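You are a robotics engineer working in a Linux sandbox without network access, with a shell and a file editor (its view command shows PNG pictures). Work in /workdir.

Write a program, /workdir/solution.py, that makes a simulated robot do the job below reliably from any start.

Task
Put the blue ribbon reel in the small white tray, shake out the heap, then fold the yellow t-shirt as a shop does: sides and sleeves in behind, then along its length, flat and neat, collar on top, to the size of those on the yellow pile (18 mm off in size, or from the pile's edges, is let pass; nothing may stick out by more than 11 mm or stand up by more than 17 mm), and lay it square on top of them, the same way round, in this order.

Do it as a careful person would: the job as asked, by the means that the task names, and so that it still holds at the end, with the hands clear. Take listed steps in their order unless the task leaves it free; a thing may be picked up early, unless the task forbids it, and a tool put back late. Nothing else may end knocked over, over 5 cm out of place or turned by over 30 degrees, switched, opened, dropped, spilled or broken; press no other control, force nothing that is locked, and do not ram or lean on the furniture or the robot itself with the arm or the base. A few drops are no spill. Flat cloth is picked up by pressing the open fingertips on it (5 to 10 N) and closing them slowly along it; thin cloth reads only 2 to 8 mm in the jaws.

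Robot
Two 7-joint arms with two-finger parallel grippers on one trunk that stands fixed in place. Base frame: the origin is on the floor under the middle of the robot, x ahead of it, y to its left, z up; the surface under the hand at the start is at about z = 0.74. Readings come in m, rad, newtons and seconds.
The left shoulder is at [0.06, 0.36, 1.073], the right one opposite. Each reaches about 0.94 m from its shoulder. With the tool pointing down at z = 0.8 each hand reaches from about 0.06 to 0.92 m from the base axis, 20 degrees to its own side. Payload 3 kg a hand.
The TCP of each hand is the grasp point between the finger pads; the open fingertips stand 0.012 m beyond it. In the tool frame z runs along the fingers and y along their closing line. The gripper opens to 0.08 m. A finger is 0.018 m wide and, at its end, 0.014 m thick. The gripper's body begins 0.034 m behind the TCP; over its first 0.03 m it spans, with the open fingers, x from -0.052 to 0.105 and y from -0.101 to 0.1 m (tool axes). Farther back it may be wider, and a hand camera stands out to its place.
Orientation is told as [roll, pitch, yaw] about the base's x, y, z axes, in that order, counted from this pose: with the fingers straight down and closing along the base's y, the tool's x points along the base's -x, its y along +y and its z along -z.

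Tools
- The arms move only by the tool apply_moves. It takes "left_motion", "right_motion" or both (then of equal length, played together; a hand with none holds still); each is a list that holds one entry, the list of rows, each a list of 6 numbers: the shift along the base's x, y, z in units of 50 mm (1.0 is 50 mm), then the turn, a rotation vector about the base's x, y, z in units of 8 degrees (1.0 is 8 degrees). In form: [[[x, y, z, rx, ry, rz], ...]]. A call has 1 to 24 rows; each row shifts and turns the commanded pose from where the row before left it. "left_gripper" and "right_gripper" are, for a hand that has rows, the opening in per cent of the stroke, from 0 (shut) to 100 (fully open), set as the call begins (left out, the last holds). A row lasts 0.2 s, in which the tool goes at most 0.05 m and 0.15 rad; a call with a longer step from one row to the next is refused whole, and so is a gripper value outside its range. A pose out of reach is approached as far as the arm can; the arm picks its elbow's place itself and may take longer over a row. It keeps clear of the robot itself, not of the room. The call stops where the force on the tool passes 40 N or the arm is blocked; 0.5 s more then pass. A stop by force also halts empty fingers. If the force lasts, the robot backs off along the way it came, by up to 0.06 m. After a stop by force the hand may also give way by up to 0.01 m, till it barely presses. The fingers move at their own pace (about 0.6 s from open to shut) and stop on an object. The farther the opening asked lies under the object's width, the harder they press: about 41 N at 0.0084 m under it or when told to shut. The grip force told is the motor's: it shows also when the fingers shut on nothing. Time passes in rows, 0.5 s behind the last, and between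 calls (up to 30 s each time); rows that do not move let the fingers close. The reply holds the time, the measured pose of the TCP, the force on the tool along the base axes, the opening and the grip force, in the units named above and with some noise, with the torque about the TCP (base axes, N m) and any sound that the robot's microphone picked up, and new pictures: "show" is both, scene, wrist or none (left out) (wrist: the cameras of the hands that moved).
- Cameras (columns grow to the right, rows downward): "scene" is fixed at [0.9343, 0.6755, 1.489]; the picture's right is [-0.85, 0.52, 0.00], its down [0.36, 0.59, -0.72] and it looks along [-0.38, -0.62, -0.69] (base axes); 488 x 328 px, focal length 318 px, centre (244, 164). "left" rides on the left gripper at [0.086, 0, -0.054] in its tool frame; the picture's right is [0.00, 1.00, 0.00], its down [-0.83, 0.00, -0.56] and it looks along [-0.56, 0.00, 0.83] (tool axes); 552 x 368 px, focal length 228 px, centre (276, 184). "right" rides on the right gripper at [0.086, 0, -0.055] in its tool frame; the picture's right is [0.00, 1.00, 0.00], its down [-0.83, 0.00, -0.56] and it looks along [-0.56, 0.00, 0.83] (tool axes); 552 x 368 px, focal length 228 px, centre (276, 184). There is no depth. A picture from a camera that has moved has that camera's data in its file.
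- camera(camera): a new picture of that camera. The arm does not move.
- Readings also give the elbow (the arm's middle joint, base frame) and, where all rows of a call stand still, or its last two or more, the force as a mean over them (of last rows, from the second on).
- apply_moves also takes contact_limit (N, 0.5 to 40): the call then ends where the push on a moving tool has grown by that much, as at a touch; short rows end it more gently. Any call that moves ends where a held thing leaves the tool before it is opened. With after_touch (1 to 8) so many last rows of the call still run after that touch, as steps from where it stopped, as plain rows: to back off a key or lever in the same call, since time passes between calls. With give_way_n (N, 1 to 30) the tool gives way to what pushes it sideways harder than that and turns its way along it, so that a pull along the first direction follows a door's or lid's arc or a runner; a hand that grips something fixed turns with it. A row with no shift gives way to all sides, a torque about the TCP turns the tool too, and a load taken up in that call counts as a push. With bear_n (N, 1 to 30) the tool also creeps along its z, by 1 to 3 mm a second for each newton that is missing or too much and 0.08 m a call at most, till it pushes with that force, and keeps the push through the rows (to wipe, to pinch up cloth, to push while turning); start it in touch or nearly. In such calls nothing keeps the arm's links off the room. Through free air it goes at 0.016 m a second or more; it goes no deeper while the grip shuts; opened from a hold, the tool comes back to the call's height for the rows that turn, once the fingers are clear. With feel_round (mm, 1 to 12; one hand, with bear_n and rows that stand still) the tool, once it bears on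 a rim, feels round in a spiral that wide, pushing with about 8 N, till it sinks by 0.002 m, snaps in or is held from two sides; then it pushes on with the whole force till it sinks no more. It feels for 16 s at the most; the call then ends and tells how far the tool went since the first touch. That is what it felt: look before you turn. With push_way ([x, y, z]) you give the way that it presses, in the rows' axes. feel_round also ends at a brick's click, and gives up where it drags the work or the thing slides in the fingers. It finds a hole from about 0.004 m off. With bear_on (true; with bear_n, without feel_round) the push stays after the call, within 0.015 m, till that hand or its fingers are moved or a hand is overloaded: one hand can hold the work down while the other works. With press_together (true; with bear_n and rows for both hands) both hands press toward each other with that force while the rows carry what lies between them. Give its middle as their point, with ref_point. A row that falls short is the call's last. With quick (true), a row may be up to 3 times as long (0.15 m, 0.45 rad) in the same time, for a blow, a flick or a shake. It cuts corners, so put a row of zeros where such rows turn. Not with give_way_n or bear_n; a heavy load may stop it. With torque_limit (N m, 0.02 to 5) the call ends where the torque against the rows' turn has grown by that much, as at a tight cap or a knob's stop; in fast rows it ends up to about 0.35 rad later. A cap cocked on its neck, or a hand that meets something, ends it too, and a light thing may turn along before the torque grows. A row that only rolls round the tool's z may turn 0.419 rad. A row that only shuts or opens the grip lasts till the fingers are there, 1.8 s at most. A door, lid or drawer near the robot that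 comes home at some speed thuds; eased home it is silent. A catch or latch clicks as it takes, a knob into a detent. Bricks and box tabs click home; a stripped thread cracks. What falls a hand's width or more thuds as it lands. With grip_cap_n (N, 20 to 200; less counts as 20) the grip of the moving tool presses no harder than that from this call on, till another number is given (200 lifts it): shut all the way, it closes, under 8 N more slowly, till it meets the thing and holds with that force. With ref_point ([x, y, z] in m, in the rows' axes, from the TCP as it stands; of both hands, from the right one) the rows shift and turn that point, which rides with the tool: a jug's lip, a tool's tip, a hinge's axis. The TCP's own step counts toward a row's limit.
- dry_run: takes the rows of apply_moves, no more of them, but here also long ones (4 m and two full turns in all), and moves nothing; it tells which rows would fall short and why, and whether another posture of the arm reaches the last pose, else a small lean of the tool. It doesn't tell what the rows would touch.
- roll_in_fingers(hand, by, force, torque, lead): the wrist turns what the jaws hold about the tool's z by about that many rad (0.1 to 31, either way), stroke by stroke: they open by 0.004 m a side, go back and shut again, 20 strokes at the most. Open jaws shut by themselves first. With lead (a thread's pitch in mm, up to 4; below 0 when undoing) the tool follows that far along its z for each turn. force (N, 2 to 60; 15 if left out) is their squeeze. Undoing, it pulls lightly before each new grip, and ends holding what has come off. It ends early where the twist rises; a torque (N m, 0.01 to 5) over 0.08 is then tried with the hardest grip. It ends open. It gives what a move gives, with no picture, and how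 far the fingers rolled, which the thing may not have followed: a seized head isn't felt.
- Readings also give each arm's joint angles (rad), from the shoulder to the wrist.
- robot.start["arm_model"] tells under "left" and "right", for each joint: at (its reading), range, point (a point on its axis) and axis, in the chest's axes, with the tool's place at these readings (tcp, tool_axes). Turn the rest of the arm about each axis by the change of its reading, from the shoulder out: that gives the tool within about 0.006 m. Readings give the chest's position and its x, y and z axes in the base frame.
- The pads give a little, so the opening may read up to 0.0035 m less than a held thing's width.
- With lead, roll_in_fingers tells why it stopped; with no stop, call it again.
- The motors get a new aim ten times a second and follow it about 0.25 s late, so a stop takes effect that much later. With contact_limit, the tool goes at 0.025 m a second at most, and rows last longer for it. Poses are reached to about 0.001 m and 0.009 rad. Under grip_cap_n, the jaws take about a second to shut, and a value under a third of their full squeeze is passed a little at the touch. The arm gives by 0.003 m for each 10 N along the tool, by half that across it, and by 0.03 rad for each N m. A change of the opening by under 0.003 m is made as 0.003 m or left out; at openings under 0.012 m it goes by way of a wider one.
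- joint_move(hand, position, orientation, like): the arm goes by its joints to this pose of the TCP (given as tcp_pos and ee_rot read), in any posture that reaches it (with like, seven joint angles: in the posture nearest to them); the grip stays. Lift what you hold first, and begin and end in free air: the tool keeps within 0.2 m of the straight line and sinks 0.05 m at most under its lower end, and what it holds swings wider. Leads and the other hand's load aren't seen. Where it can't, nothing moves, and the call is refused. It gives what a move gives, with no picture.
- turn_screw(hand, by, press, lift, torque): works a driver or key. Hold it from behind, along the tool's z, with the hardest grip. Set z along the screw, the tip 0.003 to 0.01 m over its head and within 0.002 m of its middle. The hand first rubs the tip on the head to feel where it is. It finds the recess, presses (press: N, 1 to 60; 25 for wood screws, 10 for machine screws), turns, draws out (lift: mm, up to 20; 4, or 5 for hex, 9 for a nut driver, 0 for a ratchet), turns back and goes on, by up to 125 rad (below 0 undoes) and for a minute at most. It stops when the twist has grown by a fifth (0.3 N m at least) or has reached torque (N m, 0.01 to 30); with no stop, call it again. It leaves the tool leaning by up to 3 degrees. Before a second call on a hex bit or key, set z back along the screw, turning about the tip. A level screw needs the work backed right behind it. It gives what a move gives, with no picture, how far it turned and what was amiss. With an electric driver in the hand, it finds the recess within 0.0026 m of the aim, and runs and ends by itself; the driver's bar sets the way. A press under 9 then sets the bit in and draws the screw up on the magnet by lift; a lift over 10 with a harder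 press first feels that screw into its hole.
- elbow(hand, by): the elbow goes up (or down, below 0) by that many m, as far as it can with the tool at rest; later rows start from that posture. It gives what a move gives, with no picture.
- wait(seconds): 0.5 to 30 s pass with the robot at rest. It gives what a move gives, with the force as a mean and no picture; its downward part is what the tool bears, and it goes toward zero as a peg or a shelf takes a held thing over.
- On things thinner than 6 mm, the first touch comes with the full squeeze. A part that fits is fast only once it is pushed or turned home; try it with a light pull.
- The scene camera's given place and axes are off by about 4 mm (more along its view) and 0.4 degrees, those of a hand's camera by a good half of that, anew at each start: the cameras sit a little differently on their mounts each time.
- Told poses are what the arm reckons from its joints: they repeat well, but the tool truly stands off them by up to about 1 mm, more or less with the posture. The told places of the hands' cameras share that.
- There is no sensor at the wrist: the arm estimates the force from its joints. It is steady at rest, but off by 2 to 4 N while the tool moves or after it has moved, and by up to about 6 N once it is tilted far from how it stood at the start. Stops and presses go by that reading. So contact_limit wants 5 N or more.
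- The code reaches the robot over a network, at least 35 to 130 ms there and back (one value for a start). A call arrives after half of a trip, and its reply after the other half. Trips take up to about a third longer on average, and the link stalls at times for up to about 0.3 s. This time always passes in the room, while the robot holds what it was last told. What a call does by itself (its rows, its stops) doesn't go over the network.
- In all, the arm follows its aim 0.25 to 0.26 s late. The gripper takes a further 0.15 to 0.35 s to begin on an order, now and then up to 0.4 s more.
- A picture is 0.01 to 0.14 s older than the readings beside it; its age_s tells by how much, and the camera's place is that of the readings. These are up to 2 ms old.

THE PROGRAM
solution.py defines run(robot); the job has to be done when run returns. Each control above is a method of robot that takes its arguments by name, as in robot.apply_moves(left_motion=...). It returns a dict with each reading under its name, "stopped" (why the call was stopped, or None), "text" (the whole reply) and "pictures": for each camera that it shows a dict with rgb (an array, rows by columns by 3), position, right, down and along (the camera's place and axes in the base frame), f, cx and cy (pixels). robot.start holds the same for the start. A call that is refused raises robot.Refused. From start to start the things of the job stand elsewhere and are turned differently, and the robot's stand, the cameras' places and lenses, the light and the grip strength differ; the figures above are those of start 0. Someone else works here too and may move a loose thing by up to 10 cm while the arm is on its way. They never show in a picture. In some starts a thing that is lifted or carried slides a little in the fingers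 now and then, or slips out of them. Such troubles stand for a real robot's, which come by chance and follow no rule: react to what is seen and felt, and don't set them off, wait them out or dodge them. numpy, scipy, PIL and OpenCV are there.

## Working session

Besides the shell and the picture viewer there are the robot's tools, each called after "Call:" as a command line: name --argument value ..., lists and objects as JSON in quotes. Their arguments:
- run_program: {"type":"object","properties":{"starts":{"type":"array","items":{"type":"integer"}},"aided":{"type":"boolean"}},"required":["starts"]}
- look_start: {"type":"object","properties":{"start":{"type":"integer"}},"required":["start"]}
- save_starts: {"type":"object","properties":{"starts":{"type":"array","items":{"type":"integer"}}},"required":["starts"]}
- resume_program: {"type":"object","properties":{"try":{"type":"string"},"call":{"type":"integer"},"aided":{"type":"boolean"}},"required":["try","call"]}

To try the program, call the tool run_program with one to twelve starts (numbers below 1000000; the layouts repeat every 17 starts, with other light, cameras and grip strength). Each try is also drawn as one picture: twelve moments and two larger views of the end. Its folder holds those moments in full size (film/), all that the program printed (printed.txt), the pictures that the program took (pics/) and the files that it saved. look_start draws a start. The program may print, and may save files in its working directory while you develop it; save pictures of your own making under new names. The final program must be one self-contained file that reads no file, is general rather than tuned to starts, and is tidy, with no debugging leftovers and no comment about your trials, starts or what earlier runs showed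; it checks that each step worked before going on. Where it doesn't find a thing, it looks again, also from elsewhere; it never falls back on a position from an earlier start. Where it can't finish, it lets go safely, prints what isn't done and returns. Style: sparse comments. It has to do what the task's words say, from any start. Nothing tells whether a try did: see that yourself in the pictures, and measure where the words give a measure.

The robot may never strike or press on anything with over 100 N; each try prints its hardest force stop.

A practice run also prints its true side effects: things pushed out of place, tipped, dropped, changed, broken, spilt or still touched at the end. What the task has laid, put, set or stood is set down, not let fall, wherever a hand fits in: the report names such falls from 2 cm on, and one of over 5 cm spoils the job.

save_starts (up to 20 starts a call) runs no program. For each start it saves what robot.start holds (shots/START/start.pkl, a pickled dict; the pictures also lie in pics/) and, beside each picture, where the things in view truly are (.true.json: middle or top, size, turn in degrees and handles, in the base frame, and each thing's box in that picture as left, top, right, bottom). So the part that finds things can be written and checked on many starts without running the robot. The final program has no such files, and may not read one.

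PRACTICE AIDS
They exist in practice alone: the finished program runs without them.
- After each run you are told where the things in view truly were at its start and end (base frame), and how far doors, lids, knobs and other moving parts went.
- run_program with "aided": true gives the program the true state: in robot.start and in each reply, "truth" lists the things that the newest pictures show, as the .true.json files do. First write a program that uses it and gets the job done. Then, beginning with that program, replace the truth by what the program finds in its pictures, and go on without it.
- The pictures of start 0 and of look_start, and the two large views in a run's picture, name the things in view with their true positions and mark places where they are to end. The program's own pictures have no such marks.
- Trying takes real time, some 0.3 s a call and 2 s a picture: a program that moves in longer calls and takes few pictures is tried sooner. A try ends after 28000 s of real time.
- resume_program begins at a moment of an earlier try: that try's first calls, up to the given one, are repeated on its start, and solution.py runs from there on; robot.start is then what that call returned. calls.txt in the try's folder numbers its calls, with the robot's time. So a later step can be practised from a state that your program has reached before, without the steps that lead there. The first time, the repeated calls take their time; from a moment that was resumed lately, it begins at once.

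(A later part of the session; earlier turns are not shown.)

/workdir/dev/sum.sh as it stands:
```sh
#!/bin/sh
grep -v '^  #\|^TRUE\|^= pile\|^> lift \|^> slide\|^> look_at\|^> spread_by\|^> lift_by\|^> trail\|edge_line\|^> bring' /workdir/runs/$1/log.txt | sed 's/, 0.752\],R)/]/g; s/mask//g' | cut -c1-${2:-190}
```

Call:
run_program --starts '[86,87,88,89,91,92,93,94,95,98,100,101]' --aided true

```text
start 86: the program ran to its end; ended at 789 s after 345 calls; force stops 0; side effects: none; picture: runs/055_start86/film.png
truly, at the start (base frame, m): blue ribbon reel middle [0.514, 0.015, 0.8], turned -76.0 degrees; small white tray top [0.73, -0.496, 0.744], turned -74.0 degrees; yellow t-shirt middle [0.808, 0.372, 0.775], its own corners (two of the hem, then the upper outer ends) [[0.869, 0.394, 0.741], [0.816, 0.349, 0.741], [0.704, 0.387, 0.742], [0.785, 0.412, 0.741]], the middle of its top edge [0.793, 0.394, 0.817], 17% lying open; folded yellow t-shirt middle [0.578, 0.032, 0.779], turned -75.0 degrees; folded yellow t-shirt middle [0.586, 0.041, 0.758], turned -76.0 degrees; grey pile mat middle [0.582, 0.033, 0.744], turned -76.0 degrees
truly, at the end (base frame, m): blue ribbon reel middle [0.728, -0.494, 0.755], turned -127.0 degrees; small white tray top [0.73, -0.496, 0.744], turned -74.0 degrees; yellow t-shirt middle [0.558, 0.033, 0.8], its own corners (two of the hem, then the upper outer ends) [[0.633, 0.114, 0.797], [0.665, -0.004, 0.793], [0.582, 0.075, 0.805], [0.621, 0.008, 0.795]], the middle of its top edge [0.675, 0.071, 0.78], 30% lying open

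start 87: the program ran to its end; ended at 815 s after 355 calls; force stops 0; side effects: tee board was pushed out of place; picture: runs/055_start87/film.png
truly, at the start (base frame, m): blue ribbon reel middle [0.41, 0.139, 0.8], turned -88.0 degrees; small white tray top [0.651, -0.435, 0.744], turned -114.0 degrees; yellow t-shirt middle [0.602, 0.465, 0.775], its own corners (two of the hem, then the upper outer ends) [[0.661, 0.49, 0.741], [0.611, 0.442, 0.741], [0.497, 0.474, 0.742], [0.577, 0.503, 0.741]], the middle of its top edge [0.586, 0.486, 0.817], 17% lying open; folded yellow t-shirt middle [0.476, 0.141, 0.779], turned -87.0 degrees; folded yellow t-shirt middle [0.485, 0.145, 0.758], turned -89.0 degrees; grey pile mat middle [0.48, 0.142, 0.744], turned -88.0 degrees
truly, at the end (base frame, m): blue ribbon reel middle [0.654, -0.433, 0.755], turned -150.0 degrees; small white tray top [0.651, -0.435, 0.744], turned -114.0 degrees; yellow t-shirt middle [0.437, -0.251, 0.799], its own corners (two of the hem, then the upper outer ends) [[0.389, -0.147, 0.798], [0.486, -0.158, 0.797], [0.406, -0.192, 0.8], [0.484, -0.214, 0.798]], the middle of its top edge [0.452, -0.124, 0.789], 30% lying open

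start 88: the program ran to its end; ended at 829 s after 359 calls; force stops 1, the hardest at 40 N; side effects: tee board was pushed out of place; picture: runs/055_start88/film.png
truly, at the start (base frame, m): blue ribbon reel middle [0.402, -0.228, 0.8], turned -72.0 degrees; small white tray top [0.639, -0.71, 0.744], turned -63.0 degrees; yellow t-shirt middle [0.707, 0.171, 0.775], its own corners (two of the hem, then the upper outer ends) [[0.768, 0.194, 0.741], [0.715, 0.148, 0.741], [0.603, 0.185, 0.742], [0.684, 0.211, 0.741]], the middle of its top edge [0.692, 0.193, 0.817], 17% lying open; folded yellow t-shirt middle [0.465, -0.207, 0.779], turned -71.0 degrees; folded yellow t-shirt middle [0.472, -0.199, 0.758], turned -73.0 degrees; grey pile mat middle [0.468, -0.206, 0.744], turned -72.0 degrees
truly, at the end (base frame, m): blue ribbon reel middle [0.638, -0.711, 0.755], turned -128.0 degrees; small white tray top [0.639, -0.71, 0.744], turned -63.0 degrees; yellow t-shirt middle [0.493, -0.228, 0.747], its own corners (two of the hem, then the upper outer ends) [[0.508, 0.035, 0.742], [0.427, 0.019, 0.742], [0.564, -0.35, 0.741], [0.459, -0.353, 0.746]], the middle of its top edge [0.522, -0.445, 0.742], 54% lying open

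start 89: the program ran to its end; ended at 770 s after 342 calls; force stops 0; side effects: tee board was pushed out of place; picture: runs/055_start89/film.png
truly, at the start (base frame, m): blue ribbon reel middle [0.458, 0.072, 0.8], turned -78.0 degrees; small white tray top [0.685, -0.464, 0.744], turned -68.0 degrees; yellow t-shirt middle [0.758, 0.426, 0.775], its own corners (two of the hem, then the upper outer ends) [[0.817, 0.453, 0.741], [0.768, 0.404, 0.741], [0.654, 0.434, 0.742], [0.732, 0.464, 0.741]], the middle of its top edge [0.741, 0.447, 0.817], 17% lying open; folded yellow t-shirt middle [0.523, 0.086, 0.779], turned -77.0 degrees; folded yellow t-shirt middle [0.531, 0.095, 0.758], turned -79.0 degrees; grey pile mat middle [0.526, 0.087, 0.744], turned -78.0 degrees
truly, at the end (base frame, m): blue ribbon reel middle [0.687, -0.463, 0.755], turned -134.0 degrees; small white tray top [0.685, -0.464, 0.744], turned -68.0 degrees; yellow t-shirt middle [0.522, 0.192, 0.745], its own corners (two of the hem, then the upper outer ends) [[0.423, -0.059, 0.751], [0.62, -0.07, 0.748], [0.764, 0.281, 0.747], [0.551, 0.303, 0.741]], the middle of its top edge [0.514, 0.414, 0.742], 75% lying open; folded yellow t-shirt middle [0.438, -0.33, 0.779], turned -5.0 degrees

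start 91: the program ran to its end; ended at 827 s after 349 calls; force stops 0; side effects: tee board was pushed out of place; picture: runs/055_start91/film.png
truly, at the start (base frame, m): blue ribbon reel middle [0.467, 0.222, 0.8], turned -90.0 degrees; small white tray top [0.715, -0.345, 0.744], turned -95.0 degrees; yellow t-shirt middle [0.745, 0.526, 0.775], its own corners (two of the hem, then the upper outer ends) [[0.803, 0.554, 0.741], [0.755, 0.504, 0.741], [0.64, 0.53, 0.742], [0.718, 0.563, 0.741]], the middle of its top edge [0.728, 0.546, 0.817], 17% lying open; folded yellow t-shirt middle [0.533, 0.222, 0.779], turned -89.0 degrees; folded yellow t-shirt middle [0.539, 0.224, 0.758], turned -90.0 degrees; grey pile mat middle [0.537, 0.222, 0.744], turned -90.0 degrees
truly, at the end (base frame, m): blue ribbon reel middle [0.715, -0.347, 0.755], turned -143.0 degrees; small white tray top [0.715, -0.345, 0.744], turned -95.0 degrees; yellow t-shirt middle [0.489, 0.197, 0.747], its own corners (two of the hem, then the upper outer ends) [[0.413, -0.05, 0.742], [0.476, -0.052, 0.75], [0.471, 0.331, 0.745], [0.547, 0.31, 0.741]], the middle of its top edge [0.523, 0.413, 0.742], 52% lying open; folded yellow t-shirt middle [0.44, -0.333, 0.779], turned -6.0 degrees

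start 92: the program ran to its end; ended at 555 s after 241 calls; force stops 0; side effects: none; picture: runs/055_start92/film.png
truly, at the start (base frame, m): blue ribbon reel middle [0.514, 0.095, 0.8], turned -100.0 degrees; small white tray top [0.758, -0.529, 0.744], turned -93.0 degrees; yellow t-shirt middle [0.722, 0.375, 0.775], its own corners (two of the hem, then the upper outer ends) [[0.783, 0.396, 0.741], [0.729, 0.352, 0.741], [0.618, 0.393, 0.742], [0.7, 0.416, 0.741]], the middle of its top edge [0.707, 0.397, 0.817], 17% lying open; folded yellow t-shirt middle [0.579, 0.083, 0.779], turned -99.0 degrees; folded yellow t-shirt middle [0.585, 0.076, 0.758], turned -101.0 degrees; grey pile mat middle [0.583, 0.083, 0.744], turned -100.0 degrees
truly, at the end (base frame, m): blue ribbon reel middle [0.756, -0.529, 0.755], turned -158.0 degrees; small white tray top [0.759, -0.529, 0.744], turned -93.0 degrees; yellow t-shirt middle [0.57, 0.086, 0.799], its own corners (two of the hem, then the upper outer ends) [[0.685, 0.138, 0.796], [0.668, 0.024, 0.801], [0.619, 0.127, 0.804], [0.601, 0.035, 0.8]], the middle of its top edge [0.694, 0.064, 0.789], 29% lying open

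start 93: the program ran to its end; ended at 781 s after 331 calls; force stops 0; side effects: none; picture: runs/055_start93/film.png
truly, at the start (base frame, m): blue ribbon reel middle [0.399, 0.192, 0.8], turned -99.0 degrees; small white tray top [0.64, -0.453, 0.744], turned -75.0 degrees; yellow t-shirt middle [0.701, 0.466, 0.775], its own corners (two of the hem, then the upper outer ends) [[0.761, 0.49, 0.741], [0.71, 0.444, 0.741], [0.597, 0.479, 0.742], [0.677, 0.506, 0.741]], the middle of its top edge [0.685, 0.487, 0.817], 17% lying open; folded yellow t-shirt middle [0.465, 0.182, 0.779], turned -98.0 degrees; folded yellow t-shirt middle [0.471, 0.176, 0.758], turned -100.0 degrees; grey pile mat middle [0.469, 0.182, 0.744], turned -99.0 degrees
truly, at the end (base frame, m): blue ribbon reel middle [0.639, -0.452, 0.755], turned -166.0 degrees; small white tray top [0.641, -0.453, 0.744], turned -75.0 degrees; yellow t-shirt middle [0.461, 0.186, 0.8], its own corners (two of the hem, then the upper outer ends) [[0.569, 0.212, 0.797], [0.558, 0.122, 0.799], [0.502, 0.212, 0.807], [0.5, 0.133, 0.8]], the middle of its top edge [0.583, 0.163, 0.784], 29% lying open

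start 94: the program ran to its end; ended at 835 s after 367 calls; force stops 1, the hardest at 40 N; side effects: tee board was pushed out of place; picture: runs/055_start94/film.png
truly, at the start (base frame, m): blue ribbon reel middle [0.393, 0.111, 0.8], turned -94.0 degrees; small white tray top [0.628, -0.473, 0.744], turned -113.0 degrees; yellow t-shirt middle [0.504, -0.203, 0.776], its own corners (two of the hem, then the upper outer ends) [[0.431, -0.199, 0.743], [0.516, -0.181, 0.76], [0.52, -0.304, 0.741], [0.45, -0.126, 0.741]], the middle of its top edge [0.597, -0.251, 0.742], 17% lying open; folded yellow t-shirt middle [0.459, 0.105, 0.779], turned -94.0 degrees; folded yellow t-shirt middle [0.465, 0.103, 0.758], turned -95.0 degrees; grey pile mat middle [0.463, 0.105, 0.744], turned -94.0 degrees; small white tray middle [0.628, -0.473, 0.75], turned -113.0 degrees
truly, at the end (base frame, m): blue ribbon reel middle [0.628, -0.472, 0.755], turned -146.0 degrees; small white tray top [0.628, -0.473, 0.744], turned -113.0 degrees; yellow t-shirt middle [0.482, -0.111, 0.747], its own corners (two of the hem, then the upper outer ends) [[0.524, 0.151, 0.742], [0.429, 0.118, 0.743], [0.551, -0.233, 0.741], [0.456, -0.228, 0.745]], the middle of its top edge [0.498, -0.329, 0.742], 53% lying open; folded yellow t-shirt middle [0.437, 0.39, 0.779], turned -173.0 degrees

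start 95: the program ran to its end; ended at 501 s after 218 calls; force stops 0; side effects: none; picture: runs/055_start95/film.png
truly, at the start (base frame, m): blue ribbon reel middle [0.557, 0.052, 0.8], turned -113.0 degrees; small white tray top [0.715, -0.567, 0.744], turned -56.0 degrees; yellow t-shirt middle [0.794, 0.329, 0.775], its own corners (two of the hem, then the upper outer ends) [[0.854, 0.355, 0.741], [0.804, 0.307, 0.741], [0.69, 0.338, 0.742], [0.769, 0.368, 0.741]], the middle of its top edge [0.778, 0.35, 0.817], 17% lying open; folded yellow t-shirt middle [0.618, 0.026, 0.779], turned -112.0 degrees; folded yellow t-shirt middle [0.624, 0.027, 0.758], turned -114.0 degrees; grey pile mat middle [0.621, 0.025, 0.744], turned -113.0 degrees
truly, at the end (base frame, m): blue ribbon reel middle [0.715, -0.568, 0.755], turned -170.0 degrees; small white tray top [0.716, -0.567, 0.744], turned -56.0 degrees; yellow t-shirt middle [0.613, 0.03, 0.8], its own corners (two of the hem, then the upper outer ends) [[0.711, 0.035, 0.8], [0.689, -0.069, 0.796], [0.667, 0.023, 0.804], [0.649, -0.032, 0.796]], the middle of its top edge [0.721, -0.016, 0.772], 29% lying open

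start 98: the program ran to its end; ended at 715 s after 301 calls; force stops 0; side effects: none; picture: runs/055_start98/film.png
truly, at the start (base frame, m): blue ribbon reel middle [0.48, 0.21, 0.8], turned -98.0 degrees; small white tray top [0.681, -0.468, 0.744], turned -75.0 degrees; yellow t-shirt middle [0.746, 0.473, 0.775], its own corners (two of the hem, then the upper outer ends) [[0.807, 0.494, 0.741], [0.753, 0.45, 0.741], [0.642, 0.491, 0.742], [0.724, 0.514, 0.741]], the middle of its top edge [0.731, 0.495, 0.817], 17% lying open; folded yellow t-shirt middle [0.546, 0.201, 0.779], turned -97.0 degrees; folded yellow t-shirt middle [0.552, 0.196, 0.758], turned -98.0 degrees; grey pile mat middle [0.55, 0.201, 0.744], turned -98.0 degrees
truly, at the end (base frame, m): blue ribbon reel middle [0.682, -0.47, 0.755], turned -161.0 degrees; small white tray top [0.681, -0.468, 0.744], turned -75.0 degrees; yellow t-shirt middle [0.542, 0.208, 0.8], its own corners (two of the hem, then the upper outer ends) [[0.647, 0.239, 0.8], [0.636, 0.147, 0.797], [0.591, 0.25, 0.807], [0.586, 0.159, 0.797]], the middle of its top edge [0.666, 0.203, 0.784], 29% lying open; medium petal cup middle [0.839, -0.125, 1.505], turned -90.0 degrees; screw-on bud middle [0.869, -0.018, 1.516], turned -90.0 degrees; calyx middle [0.9, 0.048, 1.494], turned -90.0 degrees

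start 100: the program ran to its end; ended at 465 s after 200 calls; force stops 0; side effects: none; picture: runs/055_start100/film.png
truly, at the start (base frame, m): blue ribbon reel middle [0.511, -0.152, 0.8], turned -91.0 degrees; small white tray top [0.725, -0.792, 0.744], turned -70.0 degrees; yellow t-shirt middle [0.806, 0.17, 0.775], its own corners (two of the hem, then the upper outer ends) [[0.865, 0.197, 0.741], [0.816, 0.148, 0.741], [0.702, 0.177, 0.742], [0.78, 0.208, 0.741]], the middle of its top edge [0.789, 0.19, 0.817], 17% lying open; folded yellow t-shirt middle [0.577, -0.153, 0.779], turned -90.0 degrees; folded yellow t-shirt middle [0.583, -0.151, 0.758], turned -91.0 degrees; grey pile mat middle [0.581, -0.152, 0.744], turned -91.0 degrees
truly, at the end (base frame, m): blue ribbon reel middle [0.729, -0.791, 0.755], turned -150.0 degrees; small white tray top [0.726, -0.793, 0.744], turned -70.0 degrees; yellow t-shirt middle [0.57, -0.147, 0.799], its own corners (two of the hem, then the upper outer ends) [[0.675, -0.104, 0.8], [0.677, -0.199, 0.799], [0.621, -0.107, 0.802], [0.604, -0.193, 0.802]], the middle of its top edge [0.693, -0.139, 0.79], 29% lying open; moss disc middle [0.879, -0.17, 1.492], turned -90.0 degrees

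start 101: the program ran to its end; ended at 684 s after 300 calls; force stops 0; side effects: none; picture: runs/055_start101/film.png
truly, at the start (base frame, m): blue ribbon reel middle [0.537, -0.034, 0.8], turned -64.0 degrees; small white tray top [0.728, -0.524, 0.744], turned -120.0 degrees; yellow t-shirt middle [0.8, 0.366, 0.775], its own corners (two of the hem, then the upper outer ends) [[0.861, 0.388, 0.741], [0.808, 0.343, 0.741], [0.697, 0.382, 0.742], [0.778, 0.406, 0.741]], the middle of its top edge [0.785, 0.388, 0.817], 17% lying open; folded yellow t-shirt middle [0.596, -0.005, 0.779], turned -63.0 degrees; folded yellow t-shirt middle [0.602, -0.001, 0.758], turned -65.0 degrees; grey pile mat middle [0.599, -0.003, 0.744], turned -64.0 degrees
truly, at the end (base frame, m): blue ribbon reel middle [0.725, -0.522, 0.755], turned -113.0 degrees; small white tray top [0.728, -0.524, 0.744], turned -120.0 degrees; yellow t-shirt middle [0.581, -0.002, 0.8], its own corners (two of the hem, then the upper outer ends) [[0.626, 0.072, 0.807], [0.692, -0.009, 0.801], [0.597, 0.056, 0.804], [0.65, -0.014, 0.799]], the middle of its top edge [0.689, 0.053, 0.781], 30% lying open; moss disc middle [0.879, 0.03, 1.492], turned -90.0 degrees
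```

```bash
cd /workdir; for s in 86 87 88 89 91 92; do echo "=== $s"; sh dev/sum.sh 055_start$s 200 | grep -v "^= seen_in\|^> pick\|^> put\|^> survey\|^> make_room\|^T far\|^T leaned\|^T both\|^T strip\|^> take_middle\|^> fold_onto\|^> work_on\|^> set_down\|^> start_afresh\|^= best_hold\|^T laid\|^> check\|^> fold_far\|PROFILE half" | sed 's/{left:(\[/{[/; s/right:(//' | cut -c1-175; done
```

```text
=== 86
= fit_shirt Lie([0.759, 0.507],-15.5,m0.17,ov0.230)
= fit_shirt Lie([0.501, 0.248],-33.3,m0.28,ov0.312)
> spread {[0.736, 0.384],[0.469, -0.046]} 0.620 0.440 real 283
= fit_shirt Lie([0.817, 0.137],133.2,m0.50,ov0.603)
> spread {[0.572, 0.05],[0.842, -0.139]} 0.343 0.440 0 real 527
= fit_shirt Lie([0.658, 0.148],103.9,m0.56,ov0.846)
> spread {[0.504, 0.323],[0.614, -0.07]} 0.423 0.370 0 real 779
= fit_shirt Lie([0.643, 0.162],79.2,m0.61,ov0.795)
> fold_near_side {[0.588, 0.373],[0.513, -0.04]} 0.423 real 981
= fit_shirt Lie([0.521, 0.186],82.7,m0.94,ov0.956)
PROFILE strip [98, 99, 101, 102, 98, 99, 101, 99] [100, 101, 101, 98, 98, 99, 100, 102] width [198, 200, 202, 200, 196, 198, 201, 201]
= find_strip Box([0.52, 0.182],82.8,[0.495, 0.198])
GAPS 0.0036 0.0036
T patted own ( 101   42  54) (  96  -63  57) (  20   35  68) (  26   -7  58) neck ( 113   -9  45) corners (-110 -106  57) (-116   99  59) ( 109 -109  66) ( 107   91  67) top 0
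EXTENT [-124. -108.] [119. 106.] print [-29.  -2.]
= packet_errors [0.002, -0.001, -0.001, 0.011]
PASSED real 1649
Folding the shirt again: FORCED
> take_back real 1649
= fit_shirt Lie([0.741, 0.018],-7.7,m0.19,ov0.163)
= fit_shirt Lie([0.697, 0.141],138.4,m0.30,ov0.334)
> spread {[0.749, 0.378],[0.517, 0.033]} 0.620 0.440 real 2147
= fit_shirt Lie([0.838, 0.183],123.6,m0.24,ov0.504)
> spread {[0.625, 0.189],[0.852, -0.054]} 0.620 0.440 real 2370
= fit_shirt Lie([0.691, 0.126],-86.4,m0.74,ov0.900)
> spread {[0.827, 0.355],[0.533, 0.325]} 0.311 0.460 20 real 2599
= fit_shirt Lie([0.63, 0.082],158.7,m0.82,ov0.930)
> spread {[0.408, 0.062],[0.806, -0.086]} 0.423 0.370 real 2769
= fit_shirt Lie([0.672, 0.16],90.1,m0.59,ov0.739)
> fold_near_side {[0.574, 0.357],[0.59, -0.056]} 0.423 real 2904
= fit_shirt Lie([0.522, 0.181],82.7,m0.96,ov0.960)
PROFILE strip [102, 101, 100, 101, 102, 102, 103, 107] [98, 99, 100, 101, 101, 101, 104, 106] width [200, 200, 200, 202, 203, 203, 207, 213]
= find_strip Box([0.525, 0.177],82.9,[0.492, 0.201])
GAPS 0.0048 0.0028
T patted own (  83   58  57) (  80  -64  53) (  22   34  65) (  41  -40  55) neck ( 110    4  41) corners (-123 -101  64) (-130   99  59) ( 105 -104  60) (  97  112  61) top 0
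EXTENT [-133. -106.] [112. 116.] print [-33.  -0.]
= packet_errors [0.011, 0.001, 0.006, 0.007]
PASSED real 3529
=== 87
= fit_shirt Lie([0.483, 0.597],2.0,m0.23,ov0.187)
= fit_shirt Lie([0.623, 0.117],-140.5,m0.23,ov0.396)
> spread {[0.698, 0.374],[0.515, -0.049]} 0.620 0.440 real 304
= fit_shirt Lie([0.716, 0.149],-5.9,m0.58,ov0.703)
> spread {[0.52, 0.324],[0.483, 0.016]} 0.311 0.460 20 real 537
= fit_shirt Lie([0.575, 0.087],160.7,m0.93,ov0.935)
> spread {[0.356, 0.065],[0.738, -0.074]} 0.423 0.370 0 real 720
= fit_shirt Lie([0.638, 0.159],91.1,m0.53,ov0.714)
> spread {[0.538, 0.357],[0.554, -0.047]} 0.423 0.370 real 903
= fit_shirt Lie([0.637, 0.141],92.9,m0.58,ov0.750)
> fold_near_side {[0.528, 0.338],[0.553, -0.086]} 0.423 real 1101
= fit_shirt Lie([0.487, 0.181],84.1,m0.92,ov0.938)
PROFILE strip [103, 101, 101, 101, 100, 101, 102, 103] [98, 99, 98, 95, 97, 97, 99, 102] width [201, 200, 199, 196, 197, 198, 201, 205]
= find_strip Box([0.485, 0.182],83.2,[0.491, 0.197])
GAPS 0.0033 0.006
T patted own ( 100   48  57) ( 100  -46  59) (  31   57  62) (  37  -38  59) neck ( 113  -10  51) corners (-121 -100  62) (-117   97  56) ( 108 -106  67) (  98  113  63) top 0
EXTENT [-123. -108.] [124. 113.] print [-29.  -3.]
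= packet_errors [0.006, 0.003, 0.007, 0.011]
PASSED real 1779
Folding the shirt again: FORCED
> take_back real 1779
= fit_shirt Lie([0.636, 0.022],-0.9,m0.18,ov0.134)
= fit_shirt Lie([0.657, 0.161],154.5,m0.18,ov0.206)
= fit_shirt Lie([0.493, 0.22],-114.1,m0.24,ov0.394)
> spread {[0.684, 0.373],[0.384, -0.01]} 0.620 0.440 real 2632
= fit_shirt Lie([0.763, 0.132],-141.1,m0.50,ov0.584)
> spread {[0.56, 0.037],[0.79, -0.154]} 0.620 0.440 real 2837
= fit_shirt Lie([0.61, 0.206],21.1,m0.52,ov0.835)
> spread {[0.789, 0.148],[0.438, 0.046]} 0.423 0.370 0 real 3019
= fit_shirt Lie([0.622, 0.182],93.4,m0.58,ov0.768)
> fold_near_side {[0.525, 0.38],[0.537, -0.042]} 0.423 real 3210
= fit_shirt Lie([0.486, 0.187],83.9,m0.93,ov0.947)
PROFILE strip [99, 97, 99, 101, 101, 100, 106, 103] [105, 103, 103, 102, 101, 103, 104, 105] width [204, 200, 202, 203, 202, 203, 210, 208]
= find_strip Box([0.488, 0.18],83.3,[0.498, 0.202])
GAPS 0.006 0.0036
Traceback (most recent call last):
  File "solution.py", line 1469, in fold_shirt
    shirt.fold_and_stack(heap)
    ~~~~~~~~~~~~~~~~~~~~^^^^^^
  File "solution.py", line 1447, in fold_and_stack
    return self.check_packet(0.0015 * tries)
           ~~~~~~~~~~~~~~~~~^^^^^^^^^^^^^^^^
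  File "solution.py", line 1699, in _cp4
    _cp3(self, slack)
    ~~~~^^^^^^^^^^^^^
  File "solution.py", line 1665, in _cp2
    tell(self.arms, pile, 'patted')
    ~~~~^^^^^^^^^^^^^^^^^^^^^^^^^^^
  File "solution.py", line 1579, in tell
    arms.robot.camera(camera='scene')
    ~~~~~~~~~~~~~~~~~^^^^^^^^^^^^^^^^
  File "solution.py", line 1495, in call
    if time.time() - _T0 > LIMIT[0] and name == 'camera': raise RuntimeError('dev time limit')
                                                          ^^^^^^^^^^^^^^^^^^^^^^^^^^^^^^^^^^^^
RuntimeError: dev time limit

During handling of the above exception, another exception occurred:

Traceback (most recent call last):
  File "solution.py", line 1575, in run
    try: _run(Spy(robot))
         ~~~~^^^^^^^^^^^^
  File "solution.py", line 1481, in run
    attempt(lambda: fold_shirt(bench), "the shirt does not lie folded on the pile")
    ~~~~~~~^^^^^^^^^^^^^^^^^^^^^^^^^^^^^^^^^^^^^^^^^^^^^^^^^^^^^^^^^^^^^^^^^^^^^^^^
  File "solution.py", line 1457, in attempt
    step()
    ~~~~^^
  File "solution.py", line 1481, in <lambda>
    attempt(lambda: fold_shirt(bench), "the shirt does not lie folded on the pile")
                    ~~~~~~~~~~^^^^^^^
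  File "solution.py", line 1474, in fold_shirt
    attempt(mat.bring_home, "the pile is not back in its place")
    ~~~~~~~^^^^^^^^^^^^^^^^^^^^^^^^^^^^^^^^^^^^^^^^^^^^^^^^^^^^^
  File "solution.py", line 1457, in attempt
    step()
    ~~~~^^
  File "solution.py", line 1025, in bring_home
    self.bench.look_at_pile(self.bench.mat)
    ~~~~~~~~~~~~~~~~~~~~~~~^^^^^^^^^^^^^^^^
  File "solution.py", line 1537, in g
    r = f(*a, **k)
  File "solution.py", line 742, in look_at_pile
    pictures = self.views(*place)
  File "solution.py", line 1548, in _views2
    r = _views(self, *a, **k)
  File "solution.py", line 702, in views
    pictures = [arms.picture(hand) for hand in HANDS]
                ~~~~~~~~~~~~^^^^^^
  File "solution.py", line 215, in picture
    picture = self.robot.camera(camera=hand)["pictures"][hand]
              ~~~~~~~~~~~~~~~~~^^^^^^^^^^^^^
  File "solution.py", line 1495, in call
    if time.time() - _T0 > LIMIT[0] and name == 'camera': raise RuntimeError('dev time limit')
                                                          ^^^^^^^^^^^^^^^^^^^^^^^^^^^^^^^^^^^^
RuntimeError: dev time limit

=== 88
Trying the reel again: a move was stopped: stopped in row 2 (right hand): the held thing left the tool; the commanded pose is now the measured one
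Trying the mat again: the left hand did not arrive
= fit_shirt Lie([0.626, -0.579],1.0,m0.14,ov0.155)
= fit_shirt Lie([0.708, -0.271],-149.3,m0.28,ov0.377)
> spread {[0.524, -0.131],[0.72, -0.518]} 0.620 0.440 real 569
= fit_shirt Lie([0.776, -0.301],-102.0,m0.57,ov0.605)
> spread {[0.68, -0.057],[0.517, -0.364]} 0.343 0.440 0 real 900
= fit_shirt Lie([0.605, -0.283],-107.3,m0.86,ov0.942)
> spread {[0.581, -0.051],[0.45, -0.447]} 0.423 0.370 real 1080
= fit_shirt Lie([0.629, -0.296],-89.2,m0.58,ov0.731)
> fold_near_side {[0.534, -0.078],[0.535, -0.499]} 0.423 real 1250
= fit_shirt Lie([0.488, -0.213],-84.3,m0.95,ov0.956)
PROFILE strip [96, 97, 98, 100, 102, 100, 100, 106] [99, 102, 104, 104, 105, 104, 104, 104] width [195, 199, 202, 204, 207, 204, 204, 210]
= find_strip Box([0.493, -0.212],-84.1,[0.493, 0.202])
GAPS 0.0029 0.006
T patted own (  91   66  60) (  97  -38  55) (  51   47  56) (  35  -39  64) neck ( 118   11  42) corners (-109 -104  57) (-121  103  67) ( 119 -101  63) (  92  120  48) top 0
EXTENT [-124. -107.] [119. 115.] print [-27.  -3.]
= packet_errors [0.007, -0.001, 0.007, 0.013]
PASSED real 2028
Folding the shirt again: FORCED
> take_back real 2028
= fit_shirt Lie([0.651, -0.231],-9.6,m0.14,ov0.197)
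= fit_shirt Lie([0.478, -0.439],14.2,m0.25,ov0.301)
= fit_shirt Lie([0.476, -0.36],109.4,m0.24,ov0.448)
> spread {[0.481, -0.086],[0.689, -0.51]} 0.620 0.440 real 2615
= fit_shirt Lie([0.778, -0.3],-150.4,m0.45,ov0.592)
> spread {[0.556, -0.146],[0.792, -0.575]} 0.490 0.380 0 real 2826
= fit_shirt Lie([0.609, -0.272],-1.1,m0.64,ov0.744)
> spread {[0.388, -0.113],[0.392, -0.422]} 0.311 0.460 20 real 2987
= fit_shirt Lie([0.584, -0.227],-158.6,m0.84,ov0.924)
> spread {[0.744, -0.059],[0.368, -0.21]} 0.423 0.370 0 real 3145
= fit_shirt Lie([0.635, -0.304],-91.5,m0.56,ov0.699)
> spread {[0.548, -0.088],[0.533, -0.499]} 0.423 0.370 real 3314
= fit_shirt Lie([0.637, -0.29],-93.3,m0.57,ov0.718)
> fold_near_side {[0.564, -0.068],[0.535, -0.486]} 0.423 real 3466
= fit_shirt Lie([0.489, -0.212],-83.5,m0.92,ov0.951)
Traceback (most recent call last):
  File "solution.py", line 1469, in fold_shirt
    shirt.fold_and_stack(heap)
    ~~~~~~~~~~~~~~~~~~~~^^^^^^
  File "solution.py", line 1444, in fold_and_stack
    strip = self.shake_out_and_fold_sides()
  File "solution.py", line 1325, in shake_out_and_fold_sides
    strip = self.work_on(, flower)
  File "solution.py", line 1537, in g
    r = f(*a, **k)
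  File "solution.py", line 1282, in work_on
    return self.fold_far_side()
           ~~~~~~~~~~~~~~~~~~^^
  File "solution.py", line 1537, in g
    r = f(*a, **k)
  File "solution.py", line 1261, in fold_far_side
    return find_strip(self.look_closely()[0], lie.yaw)
                      ~~~~~~~~~~~~~~~~~^^
  File "solution.py", line 1238, in look_closely
    return self.bench.look_at_shirt(y, 0.17, x + 0.03)
           ~~~~~~~~~~~~~~~~~~~~~~~~^^^^^^^^^^^^^^^^^^^
  File "solution.py", line 774, in look_at_shirt
    pictures = self.views(*place)
  File "solution.py", line 1548, in _views2
    r = _views(self, *a, **k)
  File "solution.py", line 702, in views
    pictures = [arms.picture(hand) for hand in HANDS]
                ~~~~~~~~~~~~^^^^^^
  File "solution.py", line 215, in picture
    picture = self.robot.camera(camera=hand)["pictures"][hand]
              ~~~~~~~~~~~~~~~~~^^^^^^^^^^^^^
  File "solution.py", line 1495, in call
    if time.time() - _T0 > LIMIT[0] and name == 'camera': raise RuntimeError('dev time limit')
                                                          ^^^^^^^^^^^^^^^^^^^^^^^^^^^^^^^^^^^^
RuntimeError: dev time limit

During handling of the above exception, another exception occurred:

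Traceback (most recent call last):
  File "solution.py", line 1575, in run
    try: _run(Spy(robot))
         ~~~~^^^^^^^^^^^^
  File "solution.py", line 1481, in run
    attempt(lambda: fold_shirt(bench), "the shirt does not lie folded on the pile")
    ~~~~~~~^^^^^^^^^^^^^^^^^^^^^^^^^^^^^^^^^^^^^^^^^^^^^^^^^^^^^^^^^^^^^^^^^^^^^^^^
  File "solution.py", line 1457, in attempt
    step()
    ~~~~^^
  File "solution.py", line 1481, in <lambda>
    attempt(lambda: fold_shirt(bench), "the shirt does not lie folded on the pile")
                    ~~~~~~~~~~^^^^^^^
  File "solution.py", line 1474, in fold_shirt
    attempt(mat.bring_home, "the pile is not back in its place")
    ~~~~~~~^^^^^^^^^^^^^^^^^^^^^^^^^^^^^^^^^^^^^^^^^^^^^^^^^^^^^
  File "solution.py", line 1457, in attempt
    step()
    ~~~~^^
  File "solution.py", line 1025, in bring_home
    self.bench.look_at_pile(self.bench.mat)
    ~~~~~~~~~~~~~~~~~~~~~~~^^^^^^^^^^^^^^^^
  File "solution.py", line 1537, in g
    r = f(*a, **k)
  File "solution.py", line 742, in look_at_pile
    pictures = self.views(*place)
  File "solution.py", line 1548, in _views2
    r = _views(self, *a, **k)
  File "solution.py", line 702, in views
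    pictures = [arms.picture(hand) for hand in HANDS]
                ~~~~~~~~~~~~^^^^^^
  File "solution.py", line 215, in picture
    picture = self.robot.camera(camera=hand)["pictures"][hand]
              ~~~~~~~~~~~~~~~~~^^^^^^^^^^^^^
  File "solution.py", line 1495, in call
    if time.time() - _T0 > LIMIT[0] and name == 'camera': raise RuntimeError('dev time limit')
                                                          ^^^^^^^^^^^^^^^^^^^^^^^^^^^^^^^^^^^^
RuntimeError: dev time limit

=== 89
= fit_shirt Lie([0.836, 0.293],74.5,m0.15,ov0.223)
= fit_shirt Lie([0.509, 0.306],-43.7,m0.33,ov0.300)
> spread {[0.743, 0.378],[0.426, 0.064]} 0.620 0.440 real 267
= fit_shirt Lie([0.72, 0.177],1.4,m0.55,ov0.700)
> spread {[0.509, 0.321],[0.503, 0.015]} 0.311 0.460 20 real 575
= fit_shirt Lie([0.581, 0.104],156.0,m0.74,ov0.913)
> spread {[0.363, 0.078],[0.737, -0.062]} 0.423 0.370 0 real 751
= fit_shirt Lie([0.654, 0.154],93.7,m0.39,ov0.664)
> spread {[0.545, 0.346],[0.58, -0.043]} 0.423 0.370 0 real 943
= fit_shirt Lie([0.639, 0.149],92.1,m0.58,ov0.741)
> fold_near_side {[0.534, 0.346],[0.554, -0.076]} 0.423 real 1159
= fit_shirt Lie([0.487, 0.184],82.7,m0.90,ov0.953)
PROFILE strip [104, 103, 103, 104, 104, 102, 103, 101] [93, 93, 93, 95, 97, 97, 101, 104] width [197, 196, 196, 199, 201, 199, 204, 205]
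= find_strip Box([0.487, 0.182],82.2,[0.491, 0.198])
GAPS 0.0041 0.0032
T patted own (  94   53  56) (  98  -47  58) (  38   49  61) (  38  -38  58) neck ( 114   -4  49) corners (-114 -101  62) (-119  108  66) ( 107 -106  72) (  95  115  58) top 0
EXTENT [-123. -109.] [122. 114.] print [-29.  -1.]
= packet_errors [0.007, 0.001, 0.008, 0.011]
PASSED real 1891
Folding the shirt again: FORCED
> take_back real 1891
= fit_shirt Lie([0.744, 0.165],-108.9,m0.16,ov0.129)
= fit_shirt Lie([0.595, 0.284],60.0,m0.19,ov0.283)
> spread {[0.785, 0.4],[0.584, 0.044]} 0.620 0.440 real 2438
Shaking the shirt out again: a pinch came up empty
> let_go real 2560
= fit_shirt Lie([0.59, 0.259],50.1,m0.20,ov0.271)
= fit_shirt Lie([0.48, 0.286],-53.6,m0.24,ov0.282)
> spread {[0.743, 0.37],[0.451, 0.064]} 0.620 0.440 real 2792
= fit_shirt Lie([0.752, 0.198],142.2,m0.44,ov0.590)
> spread {[0.533, 0.245],[0.81, -0.042]} 0.432 0.390 0 real 2982
= fit_shirt Lie([0.629, 0.17],81.8,m0.39,ov0.711)
> spread {[0.563, 0.38],[0.507, -0.052]} 0.423 0.370 0 real 3181
Shaking the shirt out again: a pinch came up empty
> let_go real 3273
= fit_shirt Lie([0.625, 0.172],79.1,m0.41,ov0.720)
> spread {[0.557, 0.38],[0.491, -0.048]} 0.423 0.370 0 real 3298
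Shaking the shirt out again: a pinch came up empty
> let_go real 3389
= fit_shirt Lie([0.625, 0.173],78.3,m0.42,ov0.732)
> spread {[0.559, 0.383],[0.486, 0.02]} 0.423 0.370 0 real 3414
= fit_shirt Lie([0.6, 0.165],84.0,m0.65,ov0.830)
> fold_near_side {[0.524, 0.37],[0.476, -0.044]} 0.423 real 3604
Traceback (most recent call last):
  File "solution.py", line 1469, in fold_shirt
    shirt.fold_and_stack(heap)
    ~~~~~~~~~~~~~~~~~~~~^^^^^^
  File "solution.py", line 1444, in fold_and_stack
    strip = self.shake_out_and_fold_sides()
  File "solution.py", line 1325, in shake_out_and_fold_sides
    strip = self.work_on(, flower)
  File "solution.py", line 1537, in g
    r = f(*a, **k)
  File "solution.py", line 1282, in work_on
    return self.fold_far_side()
           ~~~~~~~~~~~~~~~~~~^^
  File "solution.py", line 1537, in g
    r = f(*a, **k)
  File "solution.py", line 1243, in fold_far_side
    , flower = self.look_closely()
                   ~~~~~~~~~~~~~~~~~^^
  File "solution.py", line 1238, in look_closely
    return self.bench.look_at_shirt(y, 0.17, x + 0.03)
           ~~~~~~~~~~~~~~~~~~~~~~~~^^^^^^^^^^^^^^^^^^^
  File "solution.py", line 774, in look_at_shirt
    pictures = self.views(*place)
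  File "solution.py", line 1548, in _views2
    r = _views(self, *a, **k)
  File "solution.py", line 702, in views
    pictures = [arms.picture(hand) for hand in HANDS]
                ~~~~~~~~~~~~^^^^^^
  File "solution.py", line 215, in picture
    picture = self.robot.camera(camera=hand)["pictures"][hand]
              ~~~~~~~~~~~~~~~~~^^^^^^^^^^^^^
  File "solution.py", line 1495, in call
    if time.time() - _T0 > LIMIT[0] and name == 'camera': raise RuntimeError('dev time limit')
                                                          ^^^^^^^^^^^^^^^^^^^^^^^^^^^^^^^^^^^^
RuntimeError: dev time limit

During handling of the above exception, another exception occurred:

Traceback (most recent call last):
  File "solution.py", line 1575, in run
    try: _run(Spy(robot))
         ~~~~^^^^^^^^^^^^
  File "solution.py", line 1481, in run
    attempt(lambda: fold_shirt(bench), "the shirt does not lie folded on the pile")
    ~~~~~~~^^^^^^^^^^^^^^^^^^^^^^^^^^^^^^^^^^^^^^^^^^^^^^^^^^^^^^^^^^^^^^^^^^^^^^^^
  File "solution.py", line 1457, in attempt
    step()
    ~~~~^^
  File "solution.py", line 1481, in <lambda>
    attempt(lambda: fold_shirt(bench), "the shirt does not lie folded on the pile")
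                    ~~~~~~~~~~^^^^^^^
  File "solution.py", line 1474, in fold_shirt
    attempt(mat.bring_home, "the pile is not back in its place")
    ~~~~~~~^^^^^^^^^^^^^^^^^^^^^^^^^^^^^^^^^^^^^^^^^^^^^^^^^^^^^
  File "solution.py", line 1457, in attempt
    step()
    ~~~~^^
  File "solution.py", line 1025, in bring_home
    self.bench.look_at_pile(self.bench.mat)
    ~~~~~~~~~~~~~~~~~~~~~~~^^^^^^^^^^^^^^^^
  File "solution.py", line 1537, in g
    r = f(*a, **k)
  File "solution.py", line 742, in look_at_pile
    pictures = self.views(*place)
  File "solution.py", line 1548, in _views2
    r = _views(self, *a, **k)
  File "solution.py", line 702, in views
    pictures = [arms.picture(hand) for hand in HANDS]
                ~~~~~~~~~~~~^^^^^^
  File "solution.py", line 215, in picture
    picture = self.robot.camera(camera=hand)["pictures"][hand]
              ~~~~~~~~~~~~~~~~~^^^^^^^^^^^^^
  File "solution.py", line 1495, in call
    if time.time() - _T0 > LIMIT[0] and name == 'camera': raise RuntimeError('dev time limit')
                                                          ^^^^^^^^^^^^^^^^^^^^^^^^^^^^^^^^^^^^
RuntimeError: dev time limit

=== 91
= fit_shirt Lie([0.71, 0.687],127.0,m0.18,ov0.216)
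= fit_shirt Lie([0.518, 0.291],-34.5,m0.31,ov0.316)
> spread {[0.747, 0.367],[0.54, -0.018]} 0.620 0.440 real 321
= fit_shirt Lie([0.715, 0.172],0.8,m0.53,ov0.709)
> spread {[0.511, 0.323],[0.5, 0.012]} 0.311 0.460 20 real 590
= fit_shirt Lie([0.581, 0.096],159.3,m0.81,ov0.934)
> spread {[0.358, 0.075],[0.736, -0.06]} 0.423 0.370 0 real 756
= fit_shirt Lie([0.634, 0.148],92.6,m0.45,ov0.695)
> spread {[0.535, 0.343],[0.545, -0.044]} 0.423 0.370 real 964
= fit_shirt Lie([0.629, 0.137],90.0,m0.59,ov0.762)
> fold_near_side {[0.532, 0.342],[0.537, -0.089]} 0.423 real 1148
= fit_shirt Lie([0.489, 0.182],83.8,m0.90,ov0.927)
PROFILE strip [103, 101, 102, 101, 101, 99, 102, 102] [94, 95, 95, 97, 97, 98, 100, 103] width [197, 196, 197, 198, 198, 197, 202, 205]
= find_strip Box([0.487, 0.178],82.8,[0.496, 0.196])
GAPS 0.0067 0.0028
T patted own (  93   74  58) ( 107  -30  59) (  38   37  58) (  37  -35  58) neck ( 117  -10  53) corners (-116  -98  60) (-119   99  59) ( 107 -113  66) ( 102  109  68) top 0
EXTENT [-128. -111.] [122. 120.] print [-33.  -9.]
= packet_errors [0.013, 0.006, 0.016, 0.009]
Folding the shirt again: the shirt does not lie square on the pile
> take_back real 1884
= fit_shirt Lie([0.597, 0.297],101.0,m0.15,ov0.148)
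= fit_shirt Lie([0.521, 0.291],-47.8,m0.23,ov0.278)
= fit_shirt Lie([0.563, 0.293],-148.1,m0.27,ov0.349)
> spread {[0.765, 0.378],[0.432, 0.107]} 0.620 0.440 real 2548
= fit_shirt Lie([0.816, 0.154],-101.2,m0.38,ov0.482)
> spread {[0.555, 0.072],[0.806, -0.059]} 0.620 0.440 real 2758
= fit_shirt Lie([0.629, 0.096],-14.3,m0.49,ov0.747)
> spread {[0.456, 0.292],[0.385, 0.002]} 0.311 0.460 20 real 2986
= fit_shirt Lie([0.583, 0.093],159.1,m0.57,ov0.885)
> spread {[0.362, 0.068],[0.737, -0.066]} 0.423 0.370 0 real 3186
= fit_shirt Lie([0.631, 0.138],92.1,m0.41,ov0.697)
> spread {[0.533, 0.333],[0.546, -0.057]} 0.423 0.370 real 3362
= fit_shirt Lie([0.631, 0.147],91.4,m0.61,ov0.752)
> fold_near_side {[0.535, 0.35],[0.541, -0.08]} 0.423 real 3528
= fit_shirt Lie([0.485, 0.184],82.4,m0.90,ov0.930)
Traceback (most recent call last):
  File "solution.py", line 1469, in fold_shirt
    shirt.fold_and_stack(heap)
    ~~~~~~~~~~~~~~~~~~~~^^^^^^
  File "solution.py", line 1444, in fold_and_stack
    strip = self.shake_out_and_fold_sides()
  File "solution.py", line 1325, in shake_out_and_fold_sides
    strip = self.work_on(, flower)
  File "solution.py", line 1537, in g
    r = f(*a, **k)
  File "solution.py", line 1282, in work_on
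    return self.fold_far_side()
           ~~~~~~~~~~~~~~~~~~^^
  File "solution.py", line 1537, in g
    r = f(*a, **k)
  File "solution.py", line 1261, in fold_far_side
    return find_strip(self.look_closely()[0], lie.yaw)
                      ~~~~~~~~~~~~~~~~~^^
  File "solution.py", line 1238, in look_closely
    return self.bench.look_at_shirt(y, 0.17, x + 0.03)
           ~~~~~~~~~~~~~~~~~~~~~~~~^^^^^^^^^^^^^^^^^^^
  File "solution.py", line 774, in look_at_shirt
    pictures = self.views(*place)
  File "solution.py", line 1548, in _views2
    r = _views(self, *a, **k)
  File "solution.py", line 702, in views
    pictures = [arms.picture(hand) for hand in HANDS]
                ~~~~~~~~~~~~^^^^^^
  File "solution.py", line 215, in picture
    picture = self.robot.camera(camera=hand)["pictures"][hand]
              ~~~~~~~~~~~~~~~~~^^^^^^^^^^^^^
  File "solution.py", line 1495, in call
    if time.time() - _T0 > LIMIT[0] and name == 'camera': raise RuntimeError('dev time limit')
                                                          ^^^^^^^^^^^^^^^^^^^^^^^^^^^^^^^^^^^^
RuntimeError: dev time limit

During handling of the above exception, another exception occurred:

Traceback (most recent call last):
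  File "solution.py", line 1575, in run
    try: _run(Spy(robot))
         ~~~~^^^^^^^^^^^^
  File "solution.py", line 1481, in run
    attempt(lambda: fold_shirt(bench), "the shirt does not lie folded on the pile")
    ~~~~~~~^^^^^^^^^^^^^^^^^^^^^^^^^^^^^^^^^^^^^^^^^^^^^^^^^^^^^^^^^^^^^^^^^^^^^^^^
  File "solution.py", line 1457, in attempt
    step()
    ~~~~^^
  File "solution.py", line 1481, in <lambda>
    attempt(lambda: fold_shirt(bench), "the shirt does not lie folded on the pile")
                    ~~~~~~~~~~^^^^^^^
  File "solution.py", line 1474, in fold_shirt
    attempt(mat.bring_home, "the pile is not back in its place")
    ~~~~~~~^^^^^^^^^^^^^^^^^^^^^^^^^^^^^^^^^^^^^^^^^^^^^^^^^^^^^
  File "solution.py", line 1457, in attempt
    step()
    ~~~~^^
  File "solution.py", line 1025, in bring_home
    self.bench.look_at_pile(self.bench.mat)
    ~~~~~~~~~~~~~~~~~~~~~~~^^^^^^^^^^^^^^^^
  File "solution.py", line 1537, in g
    r = f(*a, **k)
  File "solution.py", line 742, in look_at_pile
    pictures = self.views(*place)
  File "solution.py", line 1548, in _views2
    r = _views(self, *a, **k)
  File "solution.py", line 702, in views
    pictures = [arms.picture(hand) for hand in HANDS]
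                ~~~~~~~~~~~~^^^^^^
  File "solution.py", line 215, in picture
    picture = self.robot.camera(camera=hand)["pictures"][hand]
              ~~~~~~~~~~~~~~~~~^^^^^^^^^^^^^
  File "solution.py", line 1495, in call
    if time.time() - _T0 > LIMIT[0] and name == 'camera': raise RuntimeError('dev time limit')
                                                          ^^^^^^^^^^^^^^^^^^^^^^^^^^^^^^^^^^^^
RuntimeError: dev time limit

=== 92
= fit_shirt Lie([0.625, 0.514],-5.2,m0.23,ov0.196)
= fit_shirt Lie([0.518, 0.251],-38.9,m0.29,ov0.368)
> spread {[0.758, 0.362],[0.48, 0.008]} 0.620 0.440 real 304
= fit_shirt Lie([0.831, 0.126],130.0,m0.45,ov0.553)
> spread {[0.581, 0.055],[0.837, -0.145]} 0.343 0.440 0 real 588
= fit_shirt Lie([0.656, 0.143],107.4,m0.59,ov0.750)
> spread {[0.842, 0.311],[0.375, 0.187]} 0.490 0.380 0 real 829
= fit_shirt Lie([0.667, 0.172],-3.5,m0.64,ov0.737)
> spread {[0.45, 0.339],[0.447, 0.037]} 0.311 0.460 20 real 1016
= fit_shirt Lie([0.632, 0.086],159.5,m0.82,ov0.920)
> spread {[0.414, 0.063],[0.8, -0.078]} 0.423 0.370 real 1202
= fit_shirt Lie([0.682, 0.157],87.8,m0.45,ov0.684)
> spread {[0.599, 0.361],[0.554, -0.039]} 0.432 0.390 0 real 1386
= fit_shirt Lie([0.687, 0.173],84.1,m0.63,ov0.813)
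> spread {[0.617, 0.386],[0.567, -0.039]} 0.423 0.370 real 1593
= fit_shirt Lie([0.687, 0.157],87.5,m0.60,ov0.746)
> fold_near_side {[0.6, 0.365],[0.584, -0.066]} 0.423 real 1774
= fit_shirt Lie([0.526, 0.187],85.0,m0.94,ov0.941)
PROFILE strip [104, 102, 102, 102, 102, 102, 103, 102] [99, 100, 102, 101, 100, 99, 101, 103] width [203, 202, 204, 203, 202, 201, 204, 205]
= find_strip Box([0.525, 0.182],82.2,[0.5, 0.201])
GAPS 0.0063 0.0045
T patted own (  99   69  56) (  97  -45  61) (  34   50  64) (  31  -44  60) neck ( 118   -2  49) corners (-122  -97  58) (-117  104  56) ( 109 -104  66) (  92  116  61) top 0
EXTENT [-128. -109.] [126. 115.] print [-34.   3.]
= packet_errors [0.007, 0.011, 0.009, 0.006]
PASSED real 2619
```

```bash
cd /workdir && cat dev/pv2.py; python3 dev/pv2.py $(ls runs | grep ^055)
```

```text
exec(open('/workdir/dev/off.py').read())
rows=[]
for run in sys.argv[1:]:
    L=open(f'/workdir/runs/{run}/log.txt').read().split('\n'); P=pairs(run)
    calls=[l.split() for l in open(f'/workdir/runs/{run}/calls.txt') if l[:1].isdigit()]
    ns=[]; last=0
    for l in L:
        if l.startswith('  #'): last=int(l.split()[0][1:])
        if l.startswith('= packet_errors'): ns.append((last,l[16:]))
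    views=[int(os.path.basename(v)[1:4]) for v in sorted(glob.glob(f'/workdir/runs/{run}/v*_view.png'))]
    assert len(views)==len(P),(len(views),len(P))
    for n,txt in ns:
        ps=P[[i for i,v in enumerate(views) if v>n][0]][1]
        b=Bench(None); b.note_pile(ps)
        a=np.arange(0.16,-0.16,-0.001); U,V=np.meshgrid(a,a,indexing='ij'); Q=placed(b.mat,np.dstack([U,V]))
        import stereo as ST
        ims=[cv2.remap(p['rgb'],*ST.warp(p,Q[...,0],Q[...,1],0.805),cv2.INTER_LINEAR)[...,::-1].copy() for p in ps]
        for im in ims:
            for m,c in ((0,(255,0,0)),(18,(0,0,255))): cv2.rectangle(im,(160-107-m,160-122-m),(160+107+m,160+122+m),c,1)
        im=np.hstack(ims).copy(); cv2.putText(im,run+' '+str(n)+' '+txt,(4,14),0,0.45,(255,255,255),1); rows.append(im)
if len(rows)>1 and len(rows)%2: rows.append(0*rows[0])
im=rows[0] if len(rows)==1 else np.vstack([np.hstack(rows[i:i+2]) for i in range(0,len(rows),2)])
cv2.imwrite('/tmp/a.png',cv2.resize(im,None,fx=1.15,fy=1.15))[ WARN:0@10.793] global loadsave.cpp:1063 imwrite_ Unsupported depth image for selected encoder is fallbacked to CV_8U.
```

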